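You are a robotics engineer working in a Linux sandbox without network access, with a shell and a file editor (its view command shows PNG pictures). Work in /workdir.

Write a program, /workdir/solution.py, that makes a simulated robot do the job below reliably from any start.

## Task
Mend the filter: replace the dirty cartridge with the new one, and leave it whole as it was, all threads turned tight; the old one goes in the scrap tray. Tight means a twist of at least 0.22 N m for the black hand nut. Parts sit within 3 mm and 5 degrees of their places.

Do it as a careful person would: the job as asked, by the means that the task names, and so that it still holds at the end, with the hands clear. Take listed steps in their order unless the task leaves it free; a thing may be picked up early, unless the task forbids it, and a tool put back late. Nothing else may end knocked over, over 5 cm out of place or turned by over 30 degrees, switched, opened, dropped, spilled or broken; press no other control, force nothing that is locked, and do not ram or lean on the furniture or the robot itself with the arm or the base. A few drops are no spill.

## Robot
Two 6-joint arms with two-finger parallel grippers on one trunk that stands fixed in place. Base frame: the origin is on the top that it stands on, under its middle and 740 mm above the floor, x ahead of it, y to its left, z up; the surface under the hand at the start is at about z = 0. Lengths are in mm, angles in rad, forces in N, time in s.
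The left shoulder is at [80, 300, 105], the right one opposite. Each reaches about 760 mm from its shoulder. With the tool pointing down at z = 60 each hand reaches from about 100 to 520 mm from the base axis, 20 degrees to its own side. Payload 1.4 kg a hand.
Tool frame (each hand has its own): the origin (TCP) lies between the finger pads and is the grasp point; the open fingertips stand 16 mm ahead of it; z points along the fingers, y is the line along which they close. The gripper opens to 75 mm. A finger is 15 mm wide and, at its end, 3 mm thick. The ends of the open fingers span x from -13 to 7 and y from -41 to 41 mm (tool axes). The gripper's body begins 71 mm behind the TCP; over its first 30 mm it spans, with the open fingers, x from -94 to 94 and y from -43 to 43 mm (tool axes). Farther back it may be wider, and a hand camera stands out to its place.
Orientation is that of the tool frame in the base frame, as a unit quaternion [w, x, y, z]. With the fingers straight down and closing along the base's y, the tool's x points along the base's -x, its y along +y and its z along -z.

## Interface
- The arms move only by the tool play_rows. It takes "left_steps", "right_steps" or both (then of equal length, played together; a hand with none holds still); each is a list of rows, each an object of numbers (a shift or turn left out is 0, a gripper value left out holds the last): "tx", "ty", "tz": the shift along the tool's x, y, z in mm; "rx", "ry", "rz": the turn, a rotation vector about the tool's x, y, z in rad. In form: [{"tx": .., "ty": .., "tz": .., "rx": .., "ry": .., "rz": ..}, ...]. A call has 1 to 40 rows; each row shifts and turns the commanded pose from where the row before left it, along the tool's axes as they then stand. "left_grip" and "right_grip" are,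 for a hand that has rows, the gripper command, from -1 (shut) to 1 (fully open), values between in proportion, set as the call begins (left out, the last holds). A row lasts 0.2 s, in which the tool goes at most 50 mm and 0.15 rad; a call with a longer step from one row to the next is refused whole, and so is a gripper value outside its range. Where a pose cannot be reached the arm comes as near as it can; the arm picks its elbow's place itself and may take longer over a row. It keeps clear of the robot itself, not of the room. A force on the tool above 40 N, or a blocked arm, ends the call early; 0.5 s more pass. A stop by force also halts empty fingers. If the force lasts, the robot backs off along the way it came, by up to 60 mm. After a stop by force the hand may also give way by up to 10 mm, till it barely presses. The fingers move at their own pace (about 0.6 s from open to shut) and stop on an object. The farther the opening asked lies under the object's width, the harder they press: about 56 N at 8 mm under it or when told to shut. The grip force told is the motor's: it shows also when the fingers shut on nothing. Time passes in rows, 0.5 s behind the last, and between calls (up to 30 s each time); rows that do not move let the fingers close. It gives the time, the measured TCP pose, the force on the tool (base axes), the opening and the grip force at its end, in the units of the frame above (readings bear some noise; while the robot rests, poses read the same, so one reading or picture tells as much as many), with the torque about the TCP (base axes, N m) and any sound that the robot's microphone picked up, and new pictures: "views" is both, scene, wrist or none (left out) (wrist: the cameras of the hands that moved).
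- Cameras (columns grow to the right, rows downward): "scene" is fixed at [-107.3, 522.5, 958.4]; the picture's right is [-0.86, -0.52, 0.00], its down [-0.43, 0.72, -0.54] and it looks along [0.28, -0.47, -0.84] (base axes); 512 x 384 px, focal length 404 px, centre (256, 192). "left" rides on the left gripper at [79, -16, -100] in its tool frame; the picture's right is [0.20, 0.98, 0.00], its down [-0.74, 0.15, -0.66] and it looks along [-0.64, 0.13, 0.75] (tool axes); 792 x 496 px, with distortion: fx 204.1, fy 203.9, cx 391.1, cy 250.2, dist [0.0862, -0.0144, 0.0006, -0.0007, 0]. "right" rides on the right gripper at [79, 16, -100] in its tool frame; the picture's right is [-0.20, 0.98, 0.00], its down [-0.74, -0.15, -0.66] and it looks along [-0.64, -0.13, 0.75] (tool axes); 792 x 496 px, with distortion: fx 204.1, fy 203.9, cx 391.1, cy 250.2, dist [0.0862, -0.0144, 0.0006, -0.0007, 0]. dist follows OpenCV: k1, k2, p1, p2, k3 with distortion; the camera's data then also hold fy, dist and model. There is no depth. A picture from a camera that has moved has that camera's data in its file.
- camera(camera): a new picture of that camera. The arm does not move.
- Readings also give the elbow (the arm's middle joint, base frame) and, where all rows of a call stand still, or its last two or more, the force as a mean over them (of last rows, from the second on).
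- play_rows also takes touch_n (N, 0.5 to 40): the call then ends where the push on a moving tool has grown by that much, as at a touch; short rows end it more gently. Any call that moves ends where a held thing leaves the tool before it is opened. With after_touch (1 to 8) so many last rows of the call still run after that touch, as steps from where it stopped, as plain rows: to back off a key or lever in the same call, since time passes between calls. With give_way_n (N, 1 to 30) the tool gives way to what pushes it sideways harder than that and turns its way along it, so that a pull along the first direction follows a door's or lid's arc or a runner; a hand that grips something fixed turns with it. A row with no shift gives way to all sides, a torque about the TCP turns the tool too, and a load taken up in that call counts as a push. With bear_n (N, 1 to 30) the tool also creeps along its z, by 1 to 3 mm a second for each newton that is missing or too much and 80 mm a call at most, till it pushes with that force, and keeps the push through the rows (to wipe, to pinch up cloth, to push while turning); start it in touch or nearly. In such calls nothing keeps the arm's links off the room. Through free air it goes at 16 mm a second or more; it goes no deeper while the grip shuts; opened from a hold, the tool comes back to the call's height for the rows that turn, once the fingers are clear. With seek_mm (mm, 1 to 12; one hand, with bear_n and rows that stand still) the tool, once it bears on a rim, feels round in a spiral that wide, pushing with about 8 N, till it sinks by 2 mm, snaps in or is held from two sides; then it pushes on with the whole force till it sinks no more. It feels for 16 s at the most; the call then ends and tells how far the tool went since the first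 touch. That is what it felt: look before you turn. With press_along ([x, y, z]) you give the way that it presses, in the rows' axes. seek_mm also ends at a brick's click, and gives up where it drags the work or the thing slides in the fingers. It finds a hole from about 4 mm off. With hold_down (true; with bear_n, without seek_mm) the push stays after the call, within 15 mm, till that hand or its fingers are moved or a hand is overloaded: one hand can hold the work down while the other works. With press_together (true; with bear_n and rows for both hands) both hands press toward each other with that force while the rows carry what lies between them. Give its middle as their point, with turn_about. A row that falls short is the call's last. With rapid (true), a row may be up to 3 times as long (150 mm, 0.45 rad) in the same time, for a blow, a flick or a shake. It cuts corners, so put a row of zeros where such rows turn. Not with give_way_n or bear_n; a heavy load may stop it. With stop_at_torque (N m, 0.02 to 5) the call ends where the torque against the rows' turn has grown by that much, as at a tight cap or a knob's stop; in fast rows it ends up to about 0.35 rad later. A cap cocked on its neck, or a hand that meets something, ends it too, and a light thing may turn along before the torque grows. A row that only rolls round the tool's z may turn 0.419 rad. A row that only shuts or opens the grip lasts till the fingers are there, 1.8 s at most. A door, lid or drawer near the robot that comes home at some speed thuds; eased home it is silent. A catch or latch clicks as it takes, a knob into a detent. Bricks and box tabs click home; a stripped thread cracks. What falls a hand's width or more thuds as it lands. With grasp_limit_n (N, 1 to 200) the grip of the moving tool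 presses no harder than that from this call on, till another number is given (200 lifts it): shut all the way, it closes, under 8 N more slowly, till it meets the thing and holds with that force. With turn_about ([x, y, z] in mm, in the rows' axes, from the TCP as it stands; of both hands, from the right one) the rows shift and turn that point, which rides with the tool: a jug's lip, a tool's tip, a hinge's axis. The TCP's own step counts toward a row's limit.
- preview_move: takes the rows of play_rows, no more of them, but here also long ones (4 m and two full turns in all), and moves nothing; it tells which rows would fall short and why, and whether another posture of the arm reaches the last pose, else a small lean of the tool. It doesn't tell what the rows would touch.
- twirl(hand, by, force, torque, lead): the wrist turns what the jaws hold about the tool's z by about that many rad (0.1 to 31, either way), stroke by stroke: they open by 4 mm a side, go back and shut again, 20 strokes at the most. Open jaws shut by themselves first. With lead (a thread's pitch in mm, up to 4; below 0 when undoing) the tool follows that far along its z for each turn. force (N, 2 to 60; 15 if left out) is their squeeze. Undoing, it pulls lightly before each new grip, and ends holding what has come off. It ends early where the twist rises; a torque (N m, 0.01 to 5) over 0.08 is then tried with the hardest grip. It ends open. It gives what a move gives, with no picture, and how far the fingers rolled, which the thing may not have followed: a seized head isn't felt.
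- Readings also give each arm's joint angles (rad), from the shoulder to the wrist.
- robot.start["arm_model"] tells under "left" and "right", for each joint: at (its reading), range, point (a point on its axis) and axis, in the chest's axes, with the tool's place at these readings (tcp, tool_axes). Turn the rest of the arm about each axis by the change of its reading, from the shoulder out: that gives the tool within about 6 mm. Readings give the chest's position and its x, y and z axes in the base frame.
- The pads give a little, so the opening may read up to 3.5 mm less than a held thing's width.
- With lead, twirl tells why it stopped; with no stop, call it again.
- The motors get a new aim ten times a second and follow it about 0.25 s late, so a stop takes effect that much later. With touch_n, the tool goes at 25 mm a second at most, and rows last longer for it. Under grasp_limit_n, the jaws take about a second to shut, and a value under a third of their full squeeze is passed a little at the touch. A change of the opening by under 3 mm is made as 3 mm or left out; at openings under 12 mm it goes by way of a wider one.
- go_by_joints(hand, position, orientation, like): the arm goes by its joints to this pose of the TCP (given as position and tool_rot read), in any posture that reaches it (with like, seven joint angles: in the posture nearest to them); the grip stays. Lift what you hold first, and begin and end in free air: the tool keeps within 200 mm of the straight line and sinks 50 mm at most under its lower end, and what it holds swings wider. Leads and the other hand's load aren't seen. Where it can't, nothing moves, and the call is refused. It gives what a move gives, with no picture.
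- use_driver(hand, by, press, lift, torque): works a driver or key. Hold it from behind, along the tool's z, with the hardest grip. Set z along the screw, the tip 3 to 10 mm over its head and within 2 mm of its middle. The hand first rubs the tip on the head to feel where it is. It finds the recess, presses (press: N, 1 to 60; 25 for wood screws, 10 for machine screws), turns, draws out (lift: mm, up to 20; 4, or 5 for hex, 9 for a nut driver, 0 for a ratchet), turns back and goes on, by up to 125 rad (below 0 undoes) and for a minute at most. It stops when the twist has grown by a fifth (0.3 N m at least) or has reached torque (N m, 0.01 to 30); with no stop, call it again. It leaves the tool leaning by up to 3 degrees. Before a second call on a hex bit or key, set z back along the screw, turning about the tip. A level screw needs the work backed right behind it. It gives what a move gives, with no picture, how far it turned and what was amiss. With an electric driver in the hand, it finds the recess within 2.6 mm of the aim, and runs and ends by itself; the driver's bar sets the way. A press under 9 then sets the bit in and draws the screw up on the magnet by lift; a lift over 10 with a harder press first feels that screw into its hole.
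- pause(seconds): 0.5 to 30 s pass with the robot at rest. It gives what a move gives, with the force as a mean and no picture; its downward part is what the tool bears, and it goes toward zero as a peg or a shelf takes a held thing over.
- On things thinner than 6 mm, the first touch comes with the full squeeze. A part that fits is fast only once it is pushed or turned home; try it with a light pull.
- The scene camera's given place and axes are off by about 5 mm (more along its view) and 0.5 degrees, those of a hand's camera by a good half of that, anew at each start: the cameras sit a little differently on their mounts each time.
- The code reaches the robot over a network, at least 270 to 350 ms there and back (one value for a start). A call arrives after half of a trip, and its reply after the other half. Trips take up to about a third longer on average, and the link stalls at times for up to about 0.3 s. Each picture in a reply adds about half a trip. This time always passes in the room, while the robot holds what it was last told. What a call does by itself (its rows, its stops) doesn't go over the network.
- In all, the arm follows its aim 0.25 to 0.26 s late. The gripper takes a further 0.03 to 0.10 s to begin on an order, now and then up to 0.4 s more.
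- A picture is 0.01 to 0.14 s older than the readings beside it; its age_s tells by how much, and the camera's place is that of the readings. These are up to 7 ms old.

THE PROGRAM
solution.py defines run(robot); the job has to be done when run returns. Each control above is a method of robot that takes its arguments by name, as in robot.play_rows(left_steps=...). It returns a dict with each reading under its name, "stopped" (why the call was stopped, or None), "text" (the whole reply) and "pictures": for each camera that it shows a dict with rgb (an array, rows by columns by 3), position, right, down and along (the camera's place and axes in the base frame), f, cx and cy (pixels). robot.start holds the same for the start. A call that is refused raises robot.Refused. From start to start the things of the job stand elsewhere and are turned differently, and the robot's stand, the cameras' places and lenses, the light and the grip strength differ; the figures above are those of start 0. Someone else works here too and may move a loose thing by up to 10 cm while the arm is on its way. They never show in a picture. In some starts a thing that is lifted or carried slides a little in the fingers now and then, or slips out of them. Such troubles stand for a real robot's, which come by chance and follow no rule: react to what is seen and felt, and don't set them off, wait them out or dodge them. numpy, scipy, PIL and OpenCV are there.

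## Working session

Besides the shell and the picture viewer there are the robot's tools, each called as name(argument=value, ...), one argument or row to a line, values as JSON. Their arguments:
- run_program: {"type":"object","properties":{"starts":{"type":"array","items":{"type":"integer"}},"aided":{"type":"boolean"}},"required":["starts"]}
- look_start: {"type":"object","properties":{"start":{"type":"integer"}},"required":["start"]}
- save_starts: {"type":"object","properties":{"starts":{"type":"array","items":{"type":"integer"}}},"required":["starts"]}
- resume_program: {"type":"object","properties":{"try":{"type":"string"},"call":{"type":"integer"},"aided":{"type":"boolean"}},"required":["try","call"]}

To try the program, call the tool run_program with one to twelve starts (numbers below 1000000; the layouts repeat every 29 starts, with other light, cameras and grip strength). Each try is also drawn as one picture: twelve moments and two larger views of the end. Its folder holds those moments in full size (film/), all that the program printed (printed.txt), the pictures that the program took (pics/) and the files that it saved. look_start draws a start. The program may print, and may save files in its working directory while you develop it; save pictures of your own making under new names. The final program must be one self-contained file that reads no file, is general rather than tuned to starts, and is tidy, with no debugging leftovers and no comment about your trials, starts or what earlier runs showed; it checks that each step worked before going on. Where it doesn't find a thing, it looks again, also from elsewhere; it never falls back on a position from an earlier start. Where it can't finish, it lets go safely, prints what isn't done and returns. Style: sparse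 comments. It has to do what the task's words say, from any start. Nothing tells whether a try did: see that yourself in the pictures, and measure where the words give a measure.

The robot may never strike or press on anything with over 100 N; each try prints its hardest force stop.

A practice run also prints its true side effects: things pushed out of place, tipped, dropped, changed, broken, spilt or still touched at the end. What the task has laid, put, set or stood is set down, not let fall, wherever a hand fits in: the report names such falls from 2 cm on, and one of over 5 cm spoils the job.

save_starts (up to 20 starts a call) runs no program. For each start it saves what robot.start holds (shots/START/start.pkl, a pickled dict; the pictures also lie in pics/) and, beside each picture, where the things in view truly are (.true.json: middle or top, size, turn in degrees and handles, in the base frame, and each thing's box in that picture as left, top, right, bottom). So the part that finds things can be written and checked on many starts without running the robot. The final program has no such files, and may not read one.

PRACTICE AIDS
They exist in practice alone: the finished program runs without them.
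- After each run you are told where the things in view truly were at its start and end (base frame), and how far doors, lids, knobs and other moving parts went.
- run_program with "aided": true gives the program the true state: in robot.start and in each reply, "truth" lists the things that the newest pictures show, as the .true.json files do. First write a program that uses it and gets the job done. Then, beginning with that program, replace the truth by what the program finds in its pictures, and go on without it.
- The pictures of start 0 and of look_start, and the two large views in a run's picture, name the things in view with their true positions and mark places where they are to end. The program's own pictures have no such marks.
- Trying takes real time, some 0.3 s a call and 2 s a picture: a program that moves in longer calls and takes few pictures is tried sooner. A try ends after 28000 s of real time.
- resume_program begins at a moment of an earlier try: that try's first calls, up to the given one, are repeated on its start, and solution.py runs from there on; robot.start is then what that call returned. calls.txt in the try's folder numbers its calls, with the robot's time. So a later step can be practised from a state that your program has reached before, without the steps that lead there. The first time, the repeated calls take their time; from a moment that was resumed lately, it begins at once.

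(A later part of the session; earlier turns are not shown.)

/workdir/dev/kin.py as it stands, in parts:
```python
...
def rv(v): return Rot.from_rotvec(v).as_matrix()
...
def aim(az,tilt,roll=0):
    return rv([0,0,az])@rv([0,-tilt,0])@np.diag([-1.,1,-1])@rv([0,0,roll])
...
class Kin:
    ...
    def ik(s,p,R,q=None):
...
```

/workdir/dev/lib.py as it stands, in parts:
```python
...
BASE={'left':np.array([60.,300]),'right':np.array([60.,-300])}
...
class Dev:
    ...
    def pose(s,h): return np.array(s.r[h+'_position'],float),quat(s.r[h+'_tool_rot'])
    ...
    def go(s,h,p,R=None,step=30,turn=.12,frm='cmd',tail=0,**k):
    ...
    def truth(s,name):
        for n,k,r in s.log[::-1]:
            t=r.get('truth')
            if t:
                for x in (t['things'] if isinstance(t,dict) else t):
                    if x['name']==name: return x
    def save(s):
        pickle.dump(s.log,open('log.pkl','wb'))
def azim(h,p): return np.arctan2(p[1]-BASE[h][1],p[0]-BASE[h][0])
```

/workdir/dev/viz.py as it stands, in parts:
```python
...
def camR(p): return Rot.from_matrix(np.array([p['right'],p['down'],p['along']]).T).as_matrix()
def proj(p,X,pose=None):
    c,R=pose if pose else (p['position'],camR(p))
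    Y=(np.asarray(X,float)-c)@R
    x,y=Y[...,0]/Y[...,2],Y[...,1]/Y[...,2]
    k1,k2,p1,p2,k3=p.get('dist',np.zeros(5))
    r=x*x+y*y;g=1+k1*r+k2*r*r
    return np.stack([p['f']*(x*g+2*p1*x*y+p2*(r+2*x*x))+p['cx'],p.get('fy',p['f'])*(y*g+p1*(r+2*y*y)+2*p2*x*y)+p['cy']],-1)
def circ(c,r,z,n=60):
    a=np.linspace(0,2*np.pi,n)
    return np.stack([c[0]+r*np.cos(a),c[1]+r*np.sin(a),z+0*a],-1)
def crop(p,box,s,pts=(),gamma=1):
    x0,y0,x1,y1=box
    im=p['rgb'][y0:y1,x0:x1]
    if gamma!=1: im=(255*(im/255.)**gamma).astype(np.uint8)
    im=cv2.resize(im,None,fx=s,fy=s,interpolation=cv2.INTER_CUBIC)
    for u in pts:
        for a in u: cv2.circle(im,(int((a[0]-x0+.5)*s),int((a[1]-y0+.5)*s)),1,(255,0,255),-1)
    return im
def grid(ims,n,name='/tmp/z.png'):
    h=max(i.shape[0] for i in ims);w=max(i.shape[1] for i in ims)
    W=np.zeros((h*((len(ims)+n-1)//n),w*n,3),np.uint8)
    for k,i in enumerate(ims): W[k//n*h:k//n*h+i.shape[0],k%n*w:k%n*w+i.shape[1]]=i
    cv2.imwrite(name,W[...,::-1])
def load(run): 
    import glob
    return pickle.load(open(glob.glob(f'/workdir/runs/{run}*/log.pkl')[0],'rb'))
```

View /tmp/z.png

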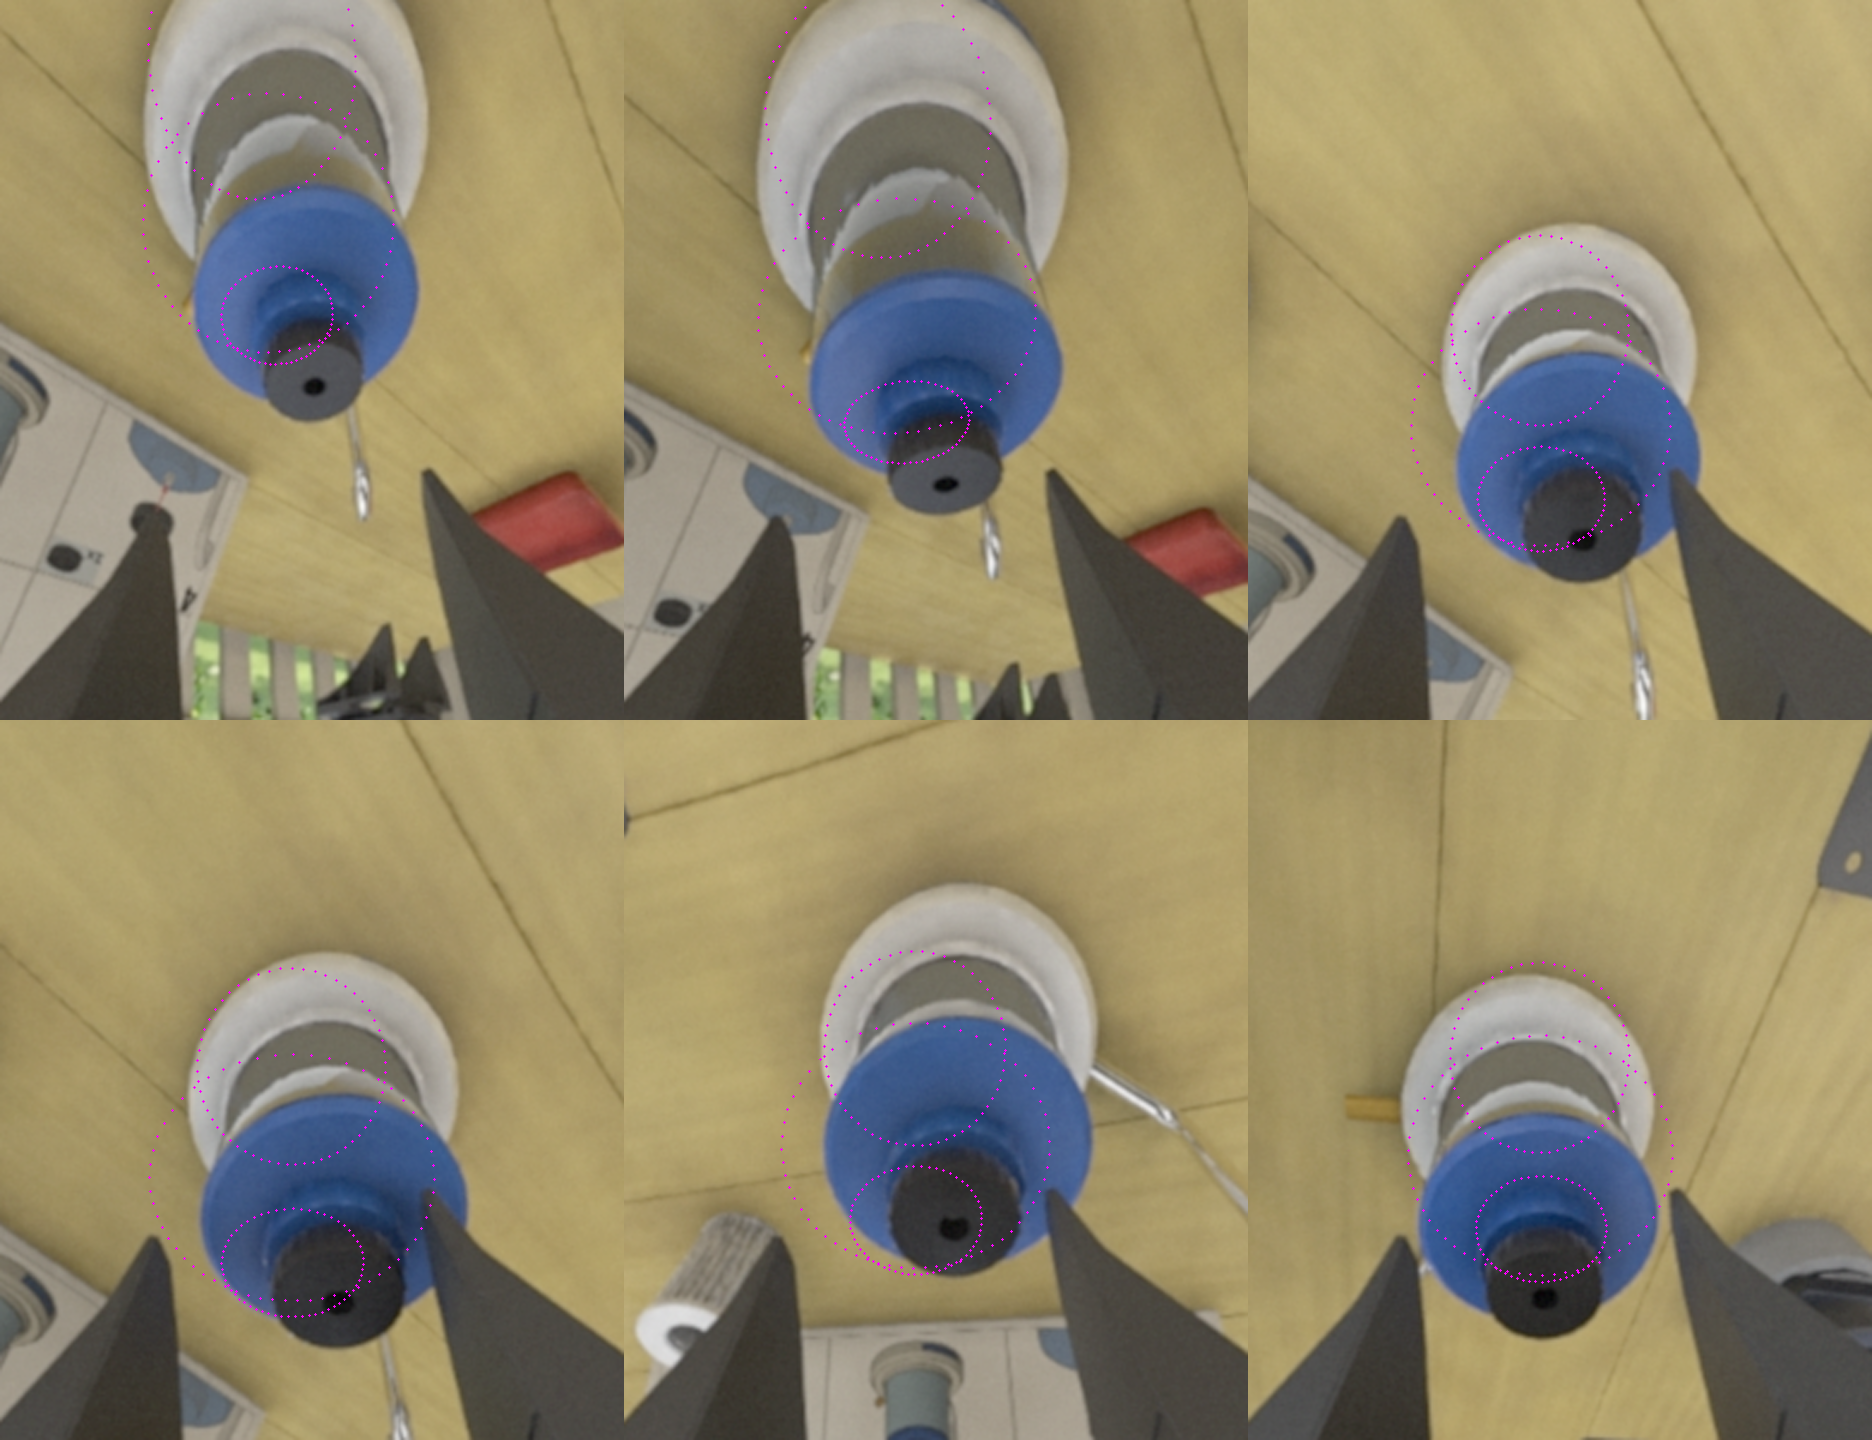

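```bash
cd /workdir && cat > solution.py <<'EOF'
import sys; sys.path.insert(0,'/workdir/dev')
from lib import *
def run(robot):
    d=Dev(robot)
    d.show=lambda *a:None
    n=np.array(d.truth('black hand nut')['centre'])
    rad=np.radians
    for h in ('right','left'):
        k=Kin(robot.start,h)
        az=azim(h,n); u=np.array([np.cos(az),np.sin(az),0]); v=np.array([-u[1],u[0],0])
        p,R=d.cmd[h]
        d.go(h,p+[-40,0,35])
        home=np.array([260,BASE[h][1],240])
        d.go(h,home,aim(0,rad(25)))
        P=[(0,0,240,25,0,0),(0,0,200,15,0,0),(0,0,195,15,0,.7),(0,0,195,15,0,1.4),(0,0,195,15,0,0),(0,0,195,15,0,-.7),(0,0,195,15,0,-1.4),(0,0,195,15,0,0),
           (0,0,195,15,.6,0),(0,0,195,15,-.6,0),(0,0,195,30,0,0),(0,0,230,30,0,0),(0,0,270,30,0,0),(-60,0,260,25,0,0),(-60,50,230,20,0,0),(-60,-50,230,20,0,0),(-60,-50,200,20,.5,0),(-60,50,200,20,-.5,0),(-70,0,175,5,0,0),(-70,0,175,45,0,0),(-70,0,135,45,0,0),(-10,0,190,45,0,0),(0,0,190,10,0,0),(0,0,240,25,0,0)]
        for a,b,z,t,da,roll in P:
            p=np.array([n[0],n[1],z])+a*u+b*v
            R=aim(azim(h,p)+da,rad(t),roll)
            q,e,m=k.ik(p,R)
            if e>.5 or m.min()<0: print('skip',a,b,z,t,da,roll); continue
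            r=d.go(h,p,R,views='wrist',tail=2)
            if r['stopped']: print(r['stopped']); d.save(); return
        d.go(h,home,aim(0,rad(25)))
    d.save()
EOF
```

```text
(no output)
```

run_program(
  starts=[0,5,10,17],
  aided=true,
)

```text
start 0: the program ran to its end; ended at 121 s after 50 calls; force stops 0; side effects: none; picture: runs/004_start0/film.png
truly, at the start (base frame, mm): water filter base middle [210.0, -47.0, 76.0], turned -84.0 degrees; cartridge middle [295.0, -248.0, 45.0], turned -16.0 degrees; clear filter housing middle [197.0, -86.0, 87.0], turned -84.0 degrees; black hand nut middle [197.0, -86.0, 153.0], turned -84.0 degrees; dirty cartridge middle [197.0, -86.0, 75.0], turned -84.0 degrees; scrap top [255.0, 380.0, 4.0], turned -90.0 degrees; scrap tray middle [255.0, 380.0, 15.0], turned -90.0 degrees; leaflet middle [479.0, -152.0, 133.0], turned -94.0 degrees
truly, at the end (base frame, mm): water filter base middle [210.0, -47.0, 76.0], turned -84.0 degrees; cartridge middle [295.0, -248.0, 45.0], turned -16.0 degrees; clear filter housing middle [197.0, -86.0, 87.0], turned -84.0 degrees; black hand nut middle [197.0, -86.0, 153.0], turned -84.0 degrees; dirty cartridge middle [197.0, -86.0, 75.0], turned -84.0 degrees; scrap top [255.0, 380.0, 4.0], turned -90.0 degrees; scrap tray middle [255.0, 380.0, 15.0], turned -90.0 degrees; leaflet middle [479.0, -152.0, 133.0], turned -94.0 degrees
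skip 0 0 200 15 0 0
skip 0 0 195 15 0.6 0
skip 0 0 195 15 -0.6 0
skip 0 0 190 10 0 0

start 5: the program ran to its end; ended at 132 s after 54 calls; force stops 0; side effects: none; picture: runs/004_start5/film.png
truly, at the start (base frame, mm): water filter base middle [179.0, 30.0, 76.0], turned -73.0 degrees; cartridge middle [244.0, -187.0, 45.0], turned 80.0 degrees; clear filter housing middle [173.0, -10.0, 87.0], turned -73.0 degrees; black hand nut middle [173.0, -10.0, 153.0], turned -73.0 degrees; dirty cartridge middle [173.0, -10.0, 75.0], turned -73.0 degrees; scrap top [255.0, 430.0, 4.0], turned -90.0 degrees; scrap tray middle [255.0, 430.0, 15.0], turned -90.0 degrees; leaflet middle [492.0, -24.0, 133.0], turned -91.0 degrees
truly, at the end (base frame, mm): water filter base middle [179.0, 30.0, 76.0], turned -73.0 degrees; cartridge middle [244.0, -187.0, 45.0], turned 80.0 degrees; clear filter housing middle [173.0, -10.0, 87.0], turned -73.0 degrees; black hand nut middle [173.0, -10.0, 153.0], turned -73.0 degrees; dirty cartridge middle [173.0, -10.0, 75.0], turned -73.0 degrees; scrap top [255.0, 430.0, 4.0], turned -90.0 degrees; scrap tray middle [255.0, 430.0, 15.0], turned -90.0 degrees; leaflet middle [492.0, -24.0, 133.0], turned -91.0 degrees

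start 10: the program ran to its end; ended at 131 s after 54 calls; force stops 0; side effects: none; picture: runs/004_start10/film.png
truly, at the start (base frame, mm): water filter base middle [225.0, 11.0, 76.0], turned -74.0 degrees; cartridge middle [193.0, -159.0, 45.0], turned 7.0 degrees; clear filter housing middle [218.0, -29.0, 87.0], turned -74.0 degrees; black hand nut middle [218.0, -29.0, 153.0], turned -74.0 degrees; dirty cartridge middle [218.0, -29.0, 75.0], turned -74.0 degrees; scrap top [255.0, 330.0, 4.0], turned -90.0 degrees; scrap tray middle [255.0, 330.0, 15.0], turned -90.0 degrees; leaflet middle [469.0, -30.0, 133.0], turned -86.0 degrees
truly, at the end (base frame, mm): water filter base middle [225.0, 11.0, 76.0], turned -74.0 degrees; cartridge middle [193.0, -159.0, 45.0], turned 7.0 degrees; clear filter housing middle [218.0, -29.0, 87.0], turned -74.0 degrees; black hand nut middle [218.0, -29.0, 153.0], turned -74.0 degrees; dirty cartridge middle [218.0, -29.0, 75.0], turned -74.0 degrees; scrap top [255.0, 330.0, 4.0], turned -90.0 degrees; scrap tray middle [255.0, 330.0, 15.0], turned -90.0 degrees; leaflet middle [469.0, -30.0, 133.0], turned -86.0 degrees

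start 17: the program ran to its end; ended at 130 s after 54 calls; force stops 0; side effects: none; picture: runs/004_start17/film.png
truly, at the start (base frame, mm): water filter base middle [199.0, 34.0, 76.0], turned -67.0 degrees; cartridge middle [158.0, -189.0, 45.0], turned -172.0 degrees; clear filter housing middle [198.0, -7.0, 87.0], turned -67.0 degrees; black hand nut middle [198.0, -7.0, 153.0], turned -67.0 degrees; scrap top [255.0, 430.0, 4.0], turned -90.0 degrees; scrap tray middle [255.0, 430.0, 15.0], turned -90.0 degrees; leaflet middle [471.0, 74.0, 133.0], turned -86.0 degrees
truly, at the end (base frame, mm): water filter base middle [199.0, 34.0, 76.0], turned -67.0 degrees; cartridge middle [158.0, -189.0, 45.0], turned -172.0 degrees; clear filter housing middle [198.0, -7.0, 87.0], turned -67.0 degrees; black hand nut middle [198.0, -7.0, 153.0], turned -67.0 degrees; dirty cartridge middle [198.0, -7.0, 75.0], turned -67.0 degrees; scrap tray middle [255.0, 430.0, 15.0], turned -90.0 degrees; leaflet middle [471.0, 74.0, 133.0], turned -86.0 degrees
```

```bash
cd /workdir/dev && python3 -c "
from viz import *
L=load('004_start5')
P=[r['pictures']['right'] for n,k,r in L[1:] if 'right' in r.get('pictures',{})]
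print(len(P))
ims=[crop(P[i],(260,0,530,380),2.6,[],.7)[::-1,::-1] for i in (19,20,21)]
grid(ims,3)
"
```

```text
24
```

View /tmp/z.png

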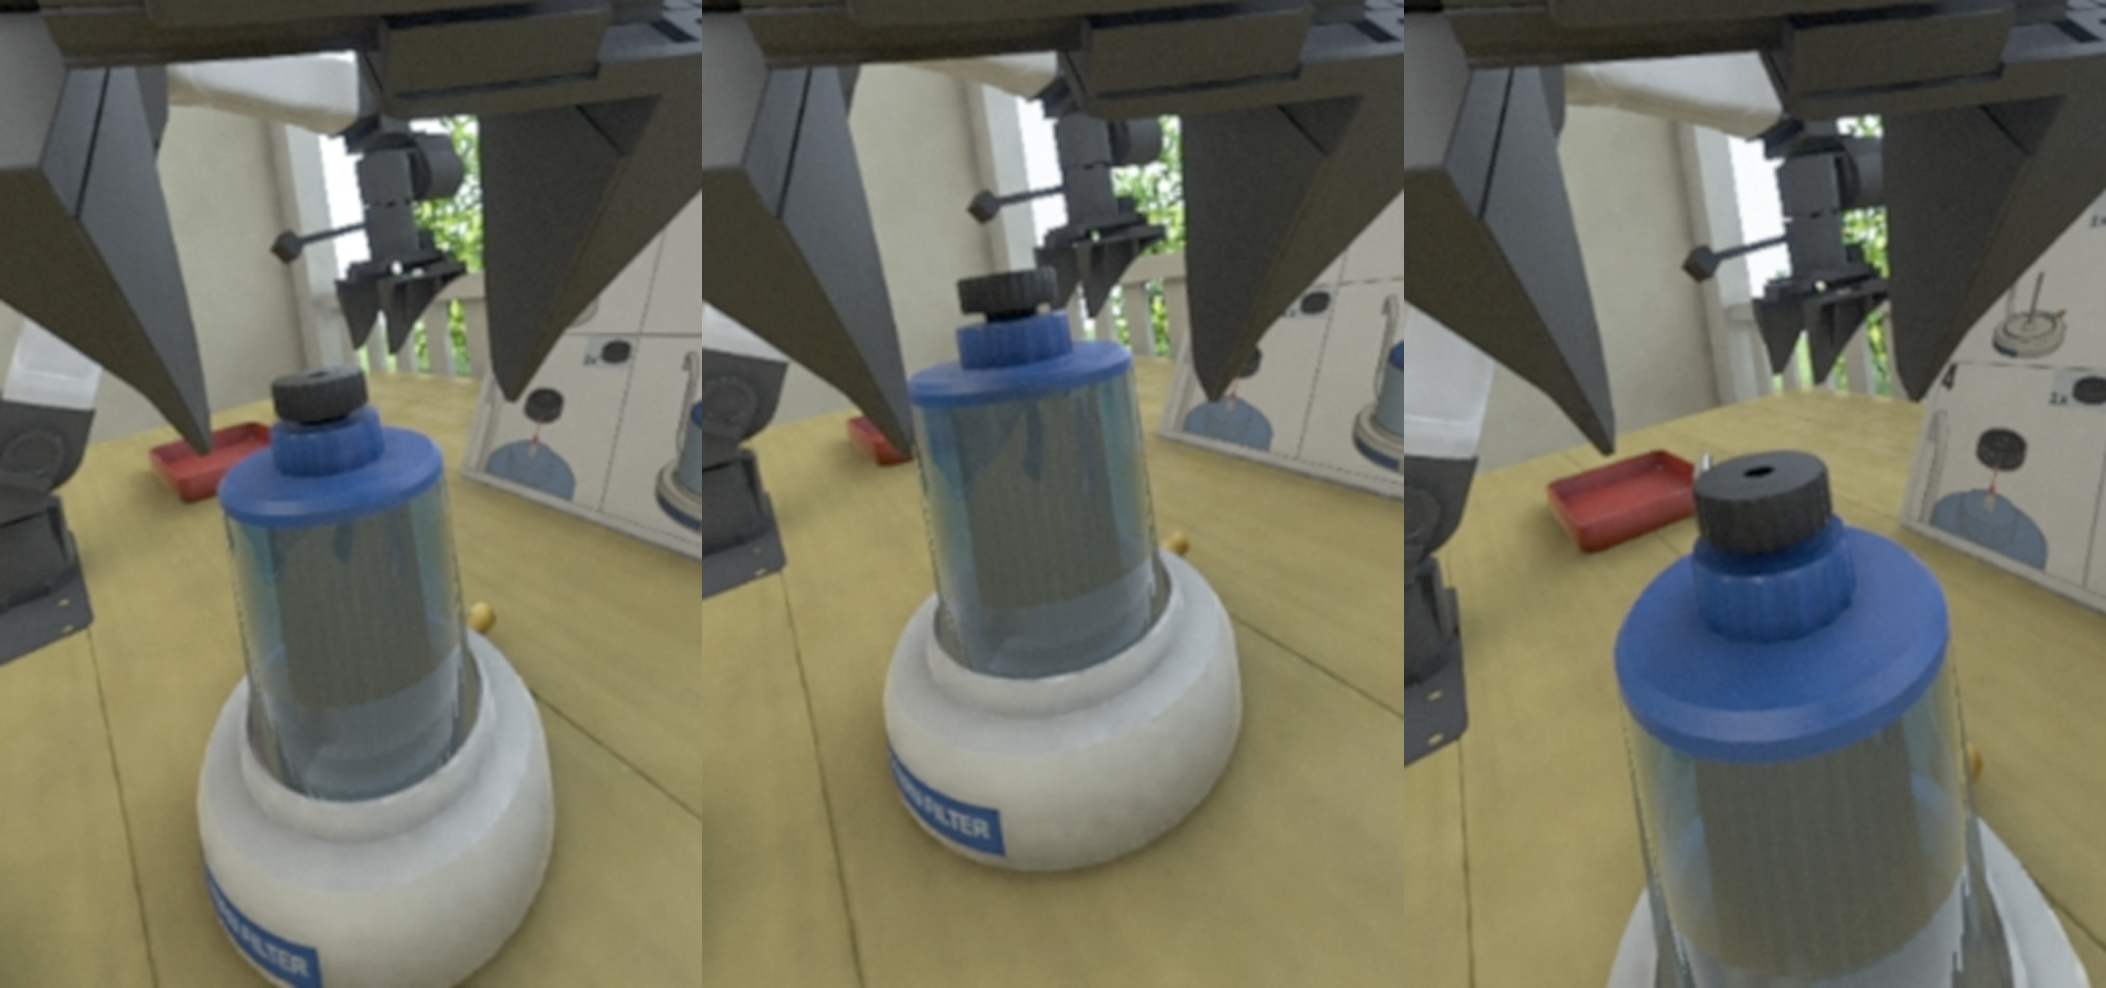

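```bash
cd /workdir/dev && cat > trk.py <<'EOF'
from viz import *
from scipy.optimize import least_squares
from scipy.ndimage import map_coordinates
def outline(prof,c,step=3.0):
    """silhouette samples of a convex solid of revolution: (index of ring, fraction to the next, angle), outward normal, tangent"""
    P=np.array([(0,prof[0][1])]+list(prof)+[(0,prof[-1][1])],float)
    d=np.diff(P,axis=0); N=np.c_[d[:,1],-d[:,0]]; N/=np.linalg.norm(N,axis=1)[:,None]
    rho=np.hypot(c[0],c[1]); f0=np.arctan2(c[1],c[0])
    out=[]
    for j in range(1,len(P)-1):
        a=np.linspace(0,2*np.pi,max(12,int(2*np.pi*P[j,0]/step)),endpoint=False)
        f=[N[k,0]*(rho*np.cos(a-f0)-P[j,0])+N[k,1]*(c[2]-P[j,1])>0 for k in (j-1,j)]
        for x in a[f[0]!=f[1]]:
            n=N[j-1]+N[j]
            out.append((j-1,0,x,n[0]*np.cos(x),n[0]*np.sin(x),n[1],-np.sin(x),np.cos(x),0))
        if j<len(P)-2 and abs(N[j,0])>1e-3:
            k=(P[j,0]-N[j,1]*(c[2]-P[j,1])/N[j,0])/rho
            if abs(k)<1:
                L=np.hypot(*d[j]); m=int(L/step)
                for x in (f0+np.arccos(k),f0-np.arccos(k)):
                    for t in (np.arange(m)+.5)/max(m,1):
                        out.append((j-1,t,x,N[j,0]*np.cos(x),N[j,0]*np.sin(x),N[j,1],d[j,0]/L*np.cos(x),d[j,0]/L*np.sin(x),d[j,1]/L))
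    return np.array(out).reshape(-1,9)
def pts(prof,S):
    P=np.array(list(prof)+[prof[-1]],float); j=S[:,0].astype(int)
    q=P[j]+(P[j+1]-P[j])*S[:,1:2]
    return np.c_[q[:,0]*np.cos(S[:,2]),q[:,0]*np.sin(S[:,2]),q[:,1]]
def hidden(X,c,prof,grow=0):
    P=np.array(prof,float)
    d=c-X; d/=np.linalg.norm(d,axis=1)[:,None]
    Y=X[:,None]+d[:,None]*np.arange(1,150,2.)[None,:,None]
    r=np.interp(Y[...,2],np.r_[P[0,1]-grow,P[:,1],P[-1,1]+grow],np.r_[P[0,0],P[:,0],P[-1,0]]+grow,left=-1,right=-1)
    return (np.hypot(Y[...,0],Y[...,1])<r).any(1)
def feats(p):
    if 'F' not in p:
        I=p['rgb'].astype(np.float32); s=I.sum(2)+30
        p['F']={'blue':(I[...,2]-I[...,0])/s*1.5,'pale':(I[...,2]-I[...,0]*.5-I[...,1]*.5)/s*4,'dark':-np.log(I.max(2)+15)*.6}
    return p['F']
def search(img,u,n,reach,least=.03):
    s=np.arange(-reach-1,reach+1.01,.5)
    t=np.c_[-n[:,1],n[:,0]]
    v=0
    for k in (-1,0,1):
        U=u[:,None]+n[:,None]*s[None,:,None]+k*t[:,None]
        v=v+map_coordinates(img,[U[...,1],U[...,0]],order=1,mode='nearest')/3
    g=(v[:,:-4]-v[:,4:]); s=s[2:-2]
    i=(g*np.exp(-.5*(s/reach)**2)).argmax(1); ok=(i>0)&(i<len(s)-1); i=np.clip(i,1,len(s)-2); r=np.arange(len(u))
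    a,b,c=g[r,i-1],g[r,i],g[r,i+1]
    off=s[i]+.5*np.clip(.5*(a-c)/np.minimum(a-2*b+c,-1e-9),-1,1)
    return u+n*off[:,None],ok&(b>least),b
def normals(p,pose,X,S,R=np.eye(3)):
    u=proj(p,X,pose); t=proj(p,X+.1*S[:,6:9]@R.T,pose)-u; o=proj(p,X+.1*S[:,3:6]@R.T,pose)-u
    n=np.c_[t[:,1],-t[:,0]]; n/=np.linalg.norm(n,axis=1)[:,None]+1e-12
    return u,n*np.sign((n*o).sum(1))[:,None]
EOF
cat > geo.py <<'EOF'
from trk import *
import sys
G0=dict(rb=60.,zb=24.,rb2=55.,zb2=30.,zc0=124.,zc1=127.,rc2=39.,zc2=130.,rn=17.7,zn0=148.,rk=28.3,rh=13.,cx=-.5,cy=-.5)
def solids(G):
    return dict(base=[(G['rb'],0),(G['rb'],G['zb']),(G['rb2'],G['zb2'])],cap=[(42,G['zc0']),(42,G['zc1']),(G['rc2'],G['zc2'])],
      nut=[(G['rn'],G['zn0']),(G['rn'],161)],boss=[(20,130),(20,144)],tube=[(42,30),(42,124)],cart=[(G['rk'],0),(G['rk'],90)])
KIND=dict(base='pale',cap='blue',nut='dark',cart='pale')
def fingermask(p,side):
    return None
def measure(p,pose,G,at,reach,names):
    so=solids(G); out=[]
    for name in names:
        o=at['cart' if name=='cart' else 'filter']; c=pose[0]-o
        S=outline(so[name],c); X=pts(so[name],S)
        keep=np.ones(len(X),bool)
        for other in dict(base=('tube','cap','nut'),cap=('boss','nut'),nut=(),cart=())[name]: keep&=~hidden(X,c,so[other],2)
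        if name=='cart':
            for other in ('tube','base','nut'): keep&=~hidden(X+o-at['filter'],pose[0]-at['filter'],so[other],3)
        keep&=((X-c)@pose[1])[:,2]>.4*np.linalg.norm(X-c,axis=1)
        S=S[keep];X=X[keep]+o
        if not len(S): continue
        u,n=normals(p,pose,X,S)
        ok=(u[:,0]>5)&(u[:,0]<786)&(u[:,1]>5)&(u[:,1]<490)
        ok&=map_coordinates(p['mask'],[u[:,1],u[:,0]],order=0)==0
        e,g,b=search(feats(p)[KIND[name]],u,n,reach,.05)
        ok&=g
        out.append((name,S[ok],n[ok],e[ok]))
    return out
def resid(p,pose,G,at,M):
    so=solids(G)
    return np.concatenate([((proj(p,pts(so[name],S)+at['cart' if name=='cart' else 'filter'],pose)+[G['cx'],G['cy']]-e)*n).sum(1) for name,S,n,e in M]+[np.zeros(0)])
def perturb(pose,x): return pose[0]+x[:3],rv(x[3:6])@pose[1]
def views(run):
    L=load(run); T={t['name']:np.array(t['centre']) for t in L[0][2]['truth'] if 'centre' in t}
    at=dict(filter=T['black hand nut']*[1,1,0],cart=T['cartridge']*[1,1,0])
    V=[]
    for side in ('right','left'):
        P=[(r['pictures'][side],r) for n,k,r in L[1:] if side in r.get('pictures',{})]
        m=np.max([p['rgb'].max(2) for p,r in P],0)
        md=np.median([p['rgb'].max(2) for p,r in P],0)
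        mask=cv2.dilate((md<85).astype(np.uint8)*(np.arange(496)>205)[:,None].astype(np.uint8),np.ones((9,9)))
        for p,r in P:
            p['mask']=mask; p['side']=side; p['r']=r; V.append(p)
    return L,at,V
def fit(p,at,G):
    p0=(p['position'],camR(p)); x=np.zeros(6)
    blue=(feats(p)['blue']>.3).astype(np.uint8)
    n,lab,st,ce=cv2.connectedComponentsWithStats(blue)
    u=proj(p,at['filter']+[0,0,127]); i=1+np.argmin(np.linalg.norm(ce[1:]-u,axis=1)+1000*(st[1:,4]<800))
    hull=cv2.convexHull(np.argwhere(lab==i)[:,::-1].astype(np.float32)); m=cv2.moments(hull); ce=np.array([m['m10'],m['m01']])/m['m00']
    sig=np.array([15,15,15,.05,.05,.05])
    def f0(x):
        h=cv2.moments(cv2.convexHull(proj(p,circ(at['filter'],42,126),perturb(p0,x)).astype(np.float32)))
        return np.r_[np.array([h['m10'],h['m01']])/h['m00']-ce,x/sig]
    x=least_squares(f0,x,x_scale=sig,diff_step=None,jac=lambda x:np.array([(f0(x+np.eye(6)[i]*sig[i]*.02)-f0(x))/(sig[i]*.02) for i in range(6)]).T).x
    for reach,names in ((10,['cap']),(10,['cap','base']),(6,['cap','base','nut']),(3,['cap','base','nut']),(12,['cart']),(6,['cart']),(3,['cap','base','nut','cart']),(2.5,['cap','base','nut','cart'])):
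        M=measure(p,perturb(p0,x),G,at,reach,names)
        if names==['cart']: M=M+M0
        else: M0=M
        x=least_squares(lambda x:np.r_[resid(p,perturb(p0,x),G,at,M),x/sig*.5],x,x_scale=sig,loss='soft_l1' if reach>3 else 'cauchy',f_scale=.5).x
    p['pose']=perturb(p0,x);p['M']=M;p['x']=x
if __name__=='__main__':
    G=dict(G0); A=[]
    for run in ('004_start0','004_start5','004_start10','004_start17'):
        L,at,V=views(run)
        for p in V: p['at']=at; p['run']=run
        A+=V
    keys=[k for k in G if k not in('rh','cx','cy')]
    for it in range(3):
        for p in A: fit(p,p['at'],G)
        for sub in range(3):
            H=np.eye(len(keys))*.3;b=np.zeros(len(keys)); rs=[]
            for p in A:
                r=resid(p,p['pose'],G,p['at'],p['M']); w=1/(1+(r/.5)**2); rs.append(np.median(abs(r)))
                Jg=np.array([(resid(p,p['pose'],{**G,k:G[k]+.01},p['at'],p['M'])-r)/.01 for k in keys]).T
                Jp=np.array([(resid(p,perturb(p['pose'],np.eye(6)[i]*1e-4),G,p['at'],p['M'])-r)/1e-4 for i in range(6)]).T
                Hp=np.linalg.inv(Jp.T@(Jp*w[:,None])+np.diag([.001]*3+[100]*3)); B=Jg.T@(Jp*w[:,None])
                H+=Jg.T@(Jg*w[:,None])-B@Hp@B.T; b+=Jg.T@(w*r)-B@Hp@Jp.T@(w*r)
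                p['tmp']=(Hp,B,Jp.T@(w*r))
            dx=-np.linalg.solve(H,b)
            for k,v in zip(keys,dx): G[k]+=v
            for p in A:
                Hp,B,g=p['tmp']; p['pose']=perturb(p['pose'],-Hp@(g+B.T@dx))
        print({k:round(float(v),2) for k,v in G.items()},np.median(rs),max(rs))
    ims=[crop(p,(230,0,560,330),1.5,[e for _,_,_,e in p['M']],.7) for p in A[::16]]
    grid(ims,4)
    for p in A: del p['F'],p['rgb'],p['mask']; p['r']={k:v for k,v in p['r'].items() if k!='pictures'}
    pickle.dump((G,A),open('/tmp/geo.pkl','wb'))
EOF
time python3 geo.py
```

```text
{'rb': 62.15, 'zb': 22.82, 'rb2': 56.16, 'zb2': 30.93, 'zc0': 122.5, 'zc1': 126.06, 'rc2': 38.43, 'zc2': 129.58, 'rn': 17.26, 'zn0': 148.72, 'rk': 28.08, 'rh': 13.0, 'cx': -0.5, 'cy': -0.5} 0.35333580072719406 0.6484656506093387
{'rb': 64.06, 'zb': 21.69, 'rb2': 59.52, 'zb2': 28.96, 'zc0': 121.85, 'zc1': 125.46, 'rc2': 38.44, 'zc2': 129.1, 'rn': 17.11, 'zn0': 148.58, 'rk': 28.08, 'rh': 13.0, 'cx': -0.5, 'cy': -0.5} 0.2796828589371576 0.6779998418826483
{'rb': 64.8, 'zb': 20.64, 'rb2': 61.75, 'zb2': 27.09, 'zc0': 121.57, 'zc1': 125.11, 'rc2': 38.34, 'zc2': 128.89, 'rn': 17.0, 'zn0': 148.25, 'rk': 28.07, 'rh': 13.0, 'cx': -0.5, 'cy': -0.5} 0.25544340435588014 0.5341964587278376
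real	2m8.699s
user	2m0.213s
sys	0m1.780s
```

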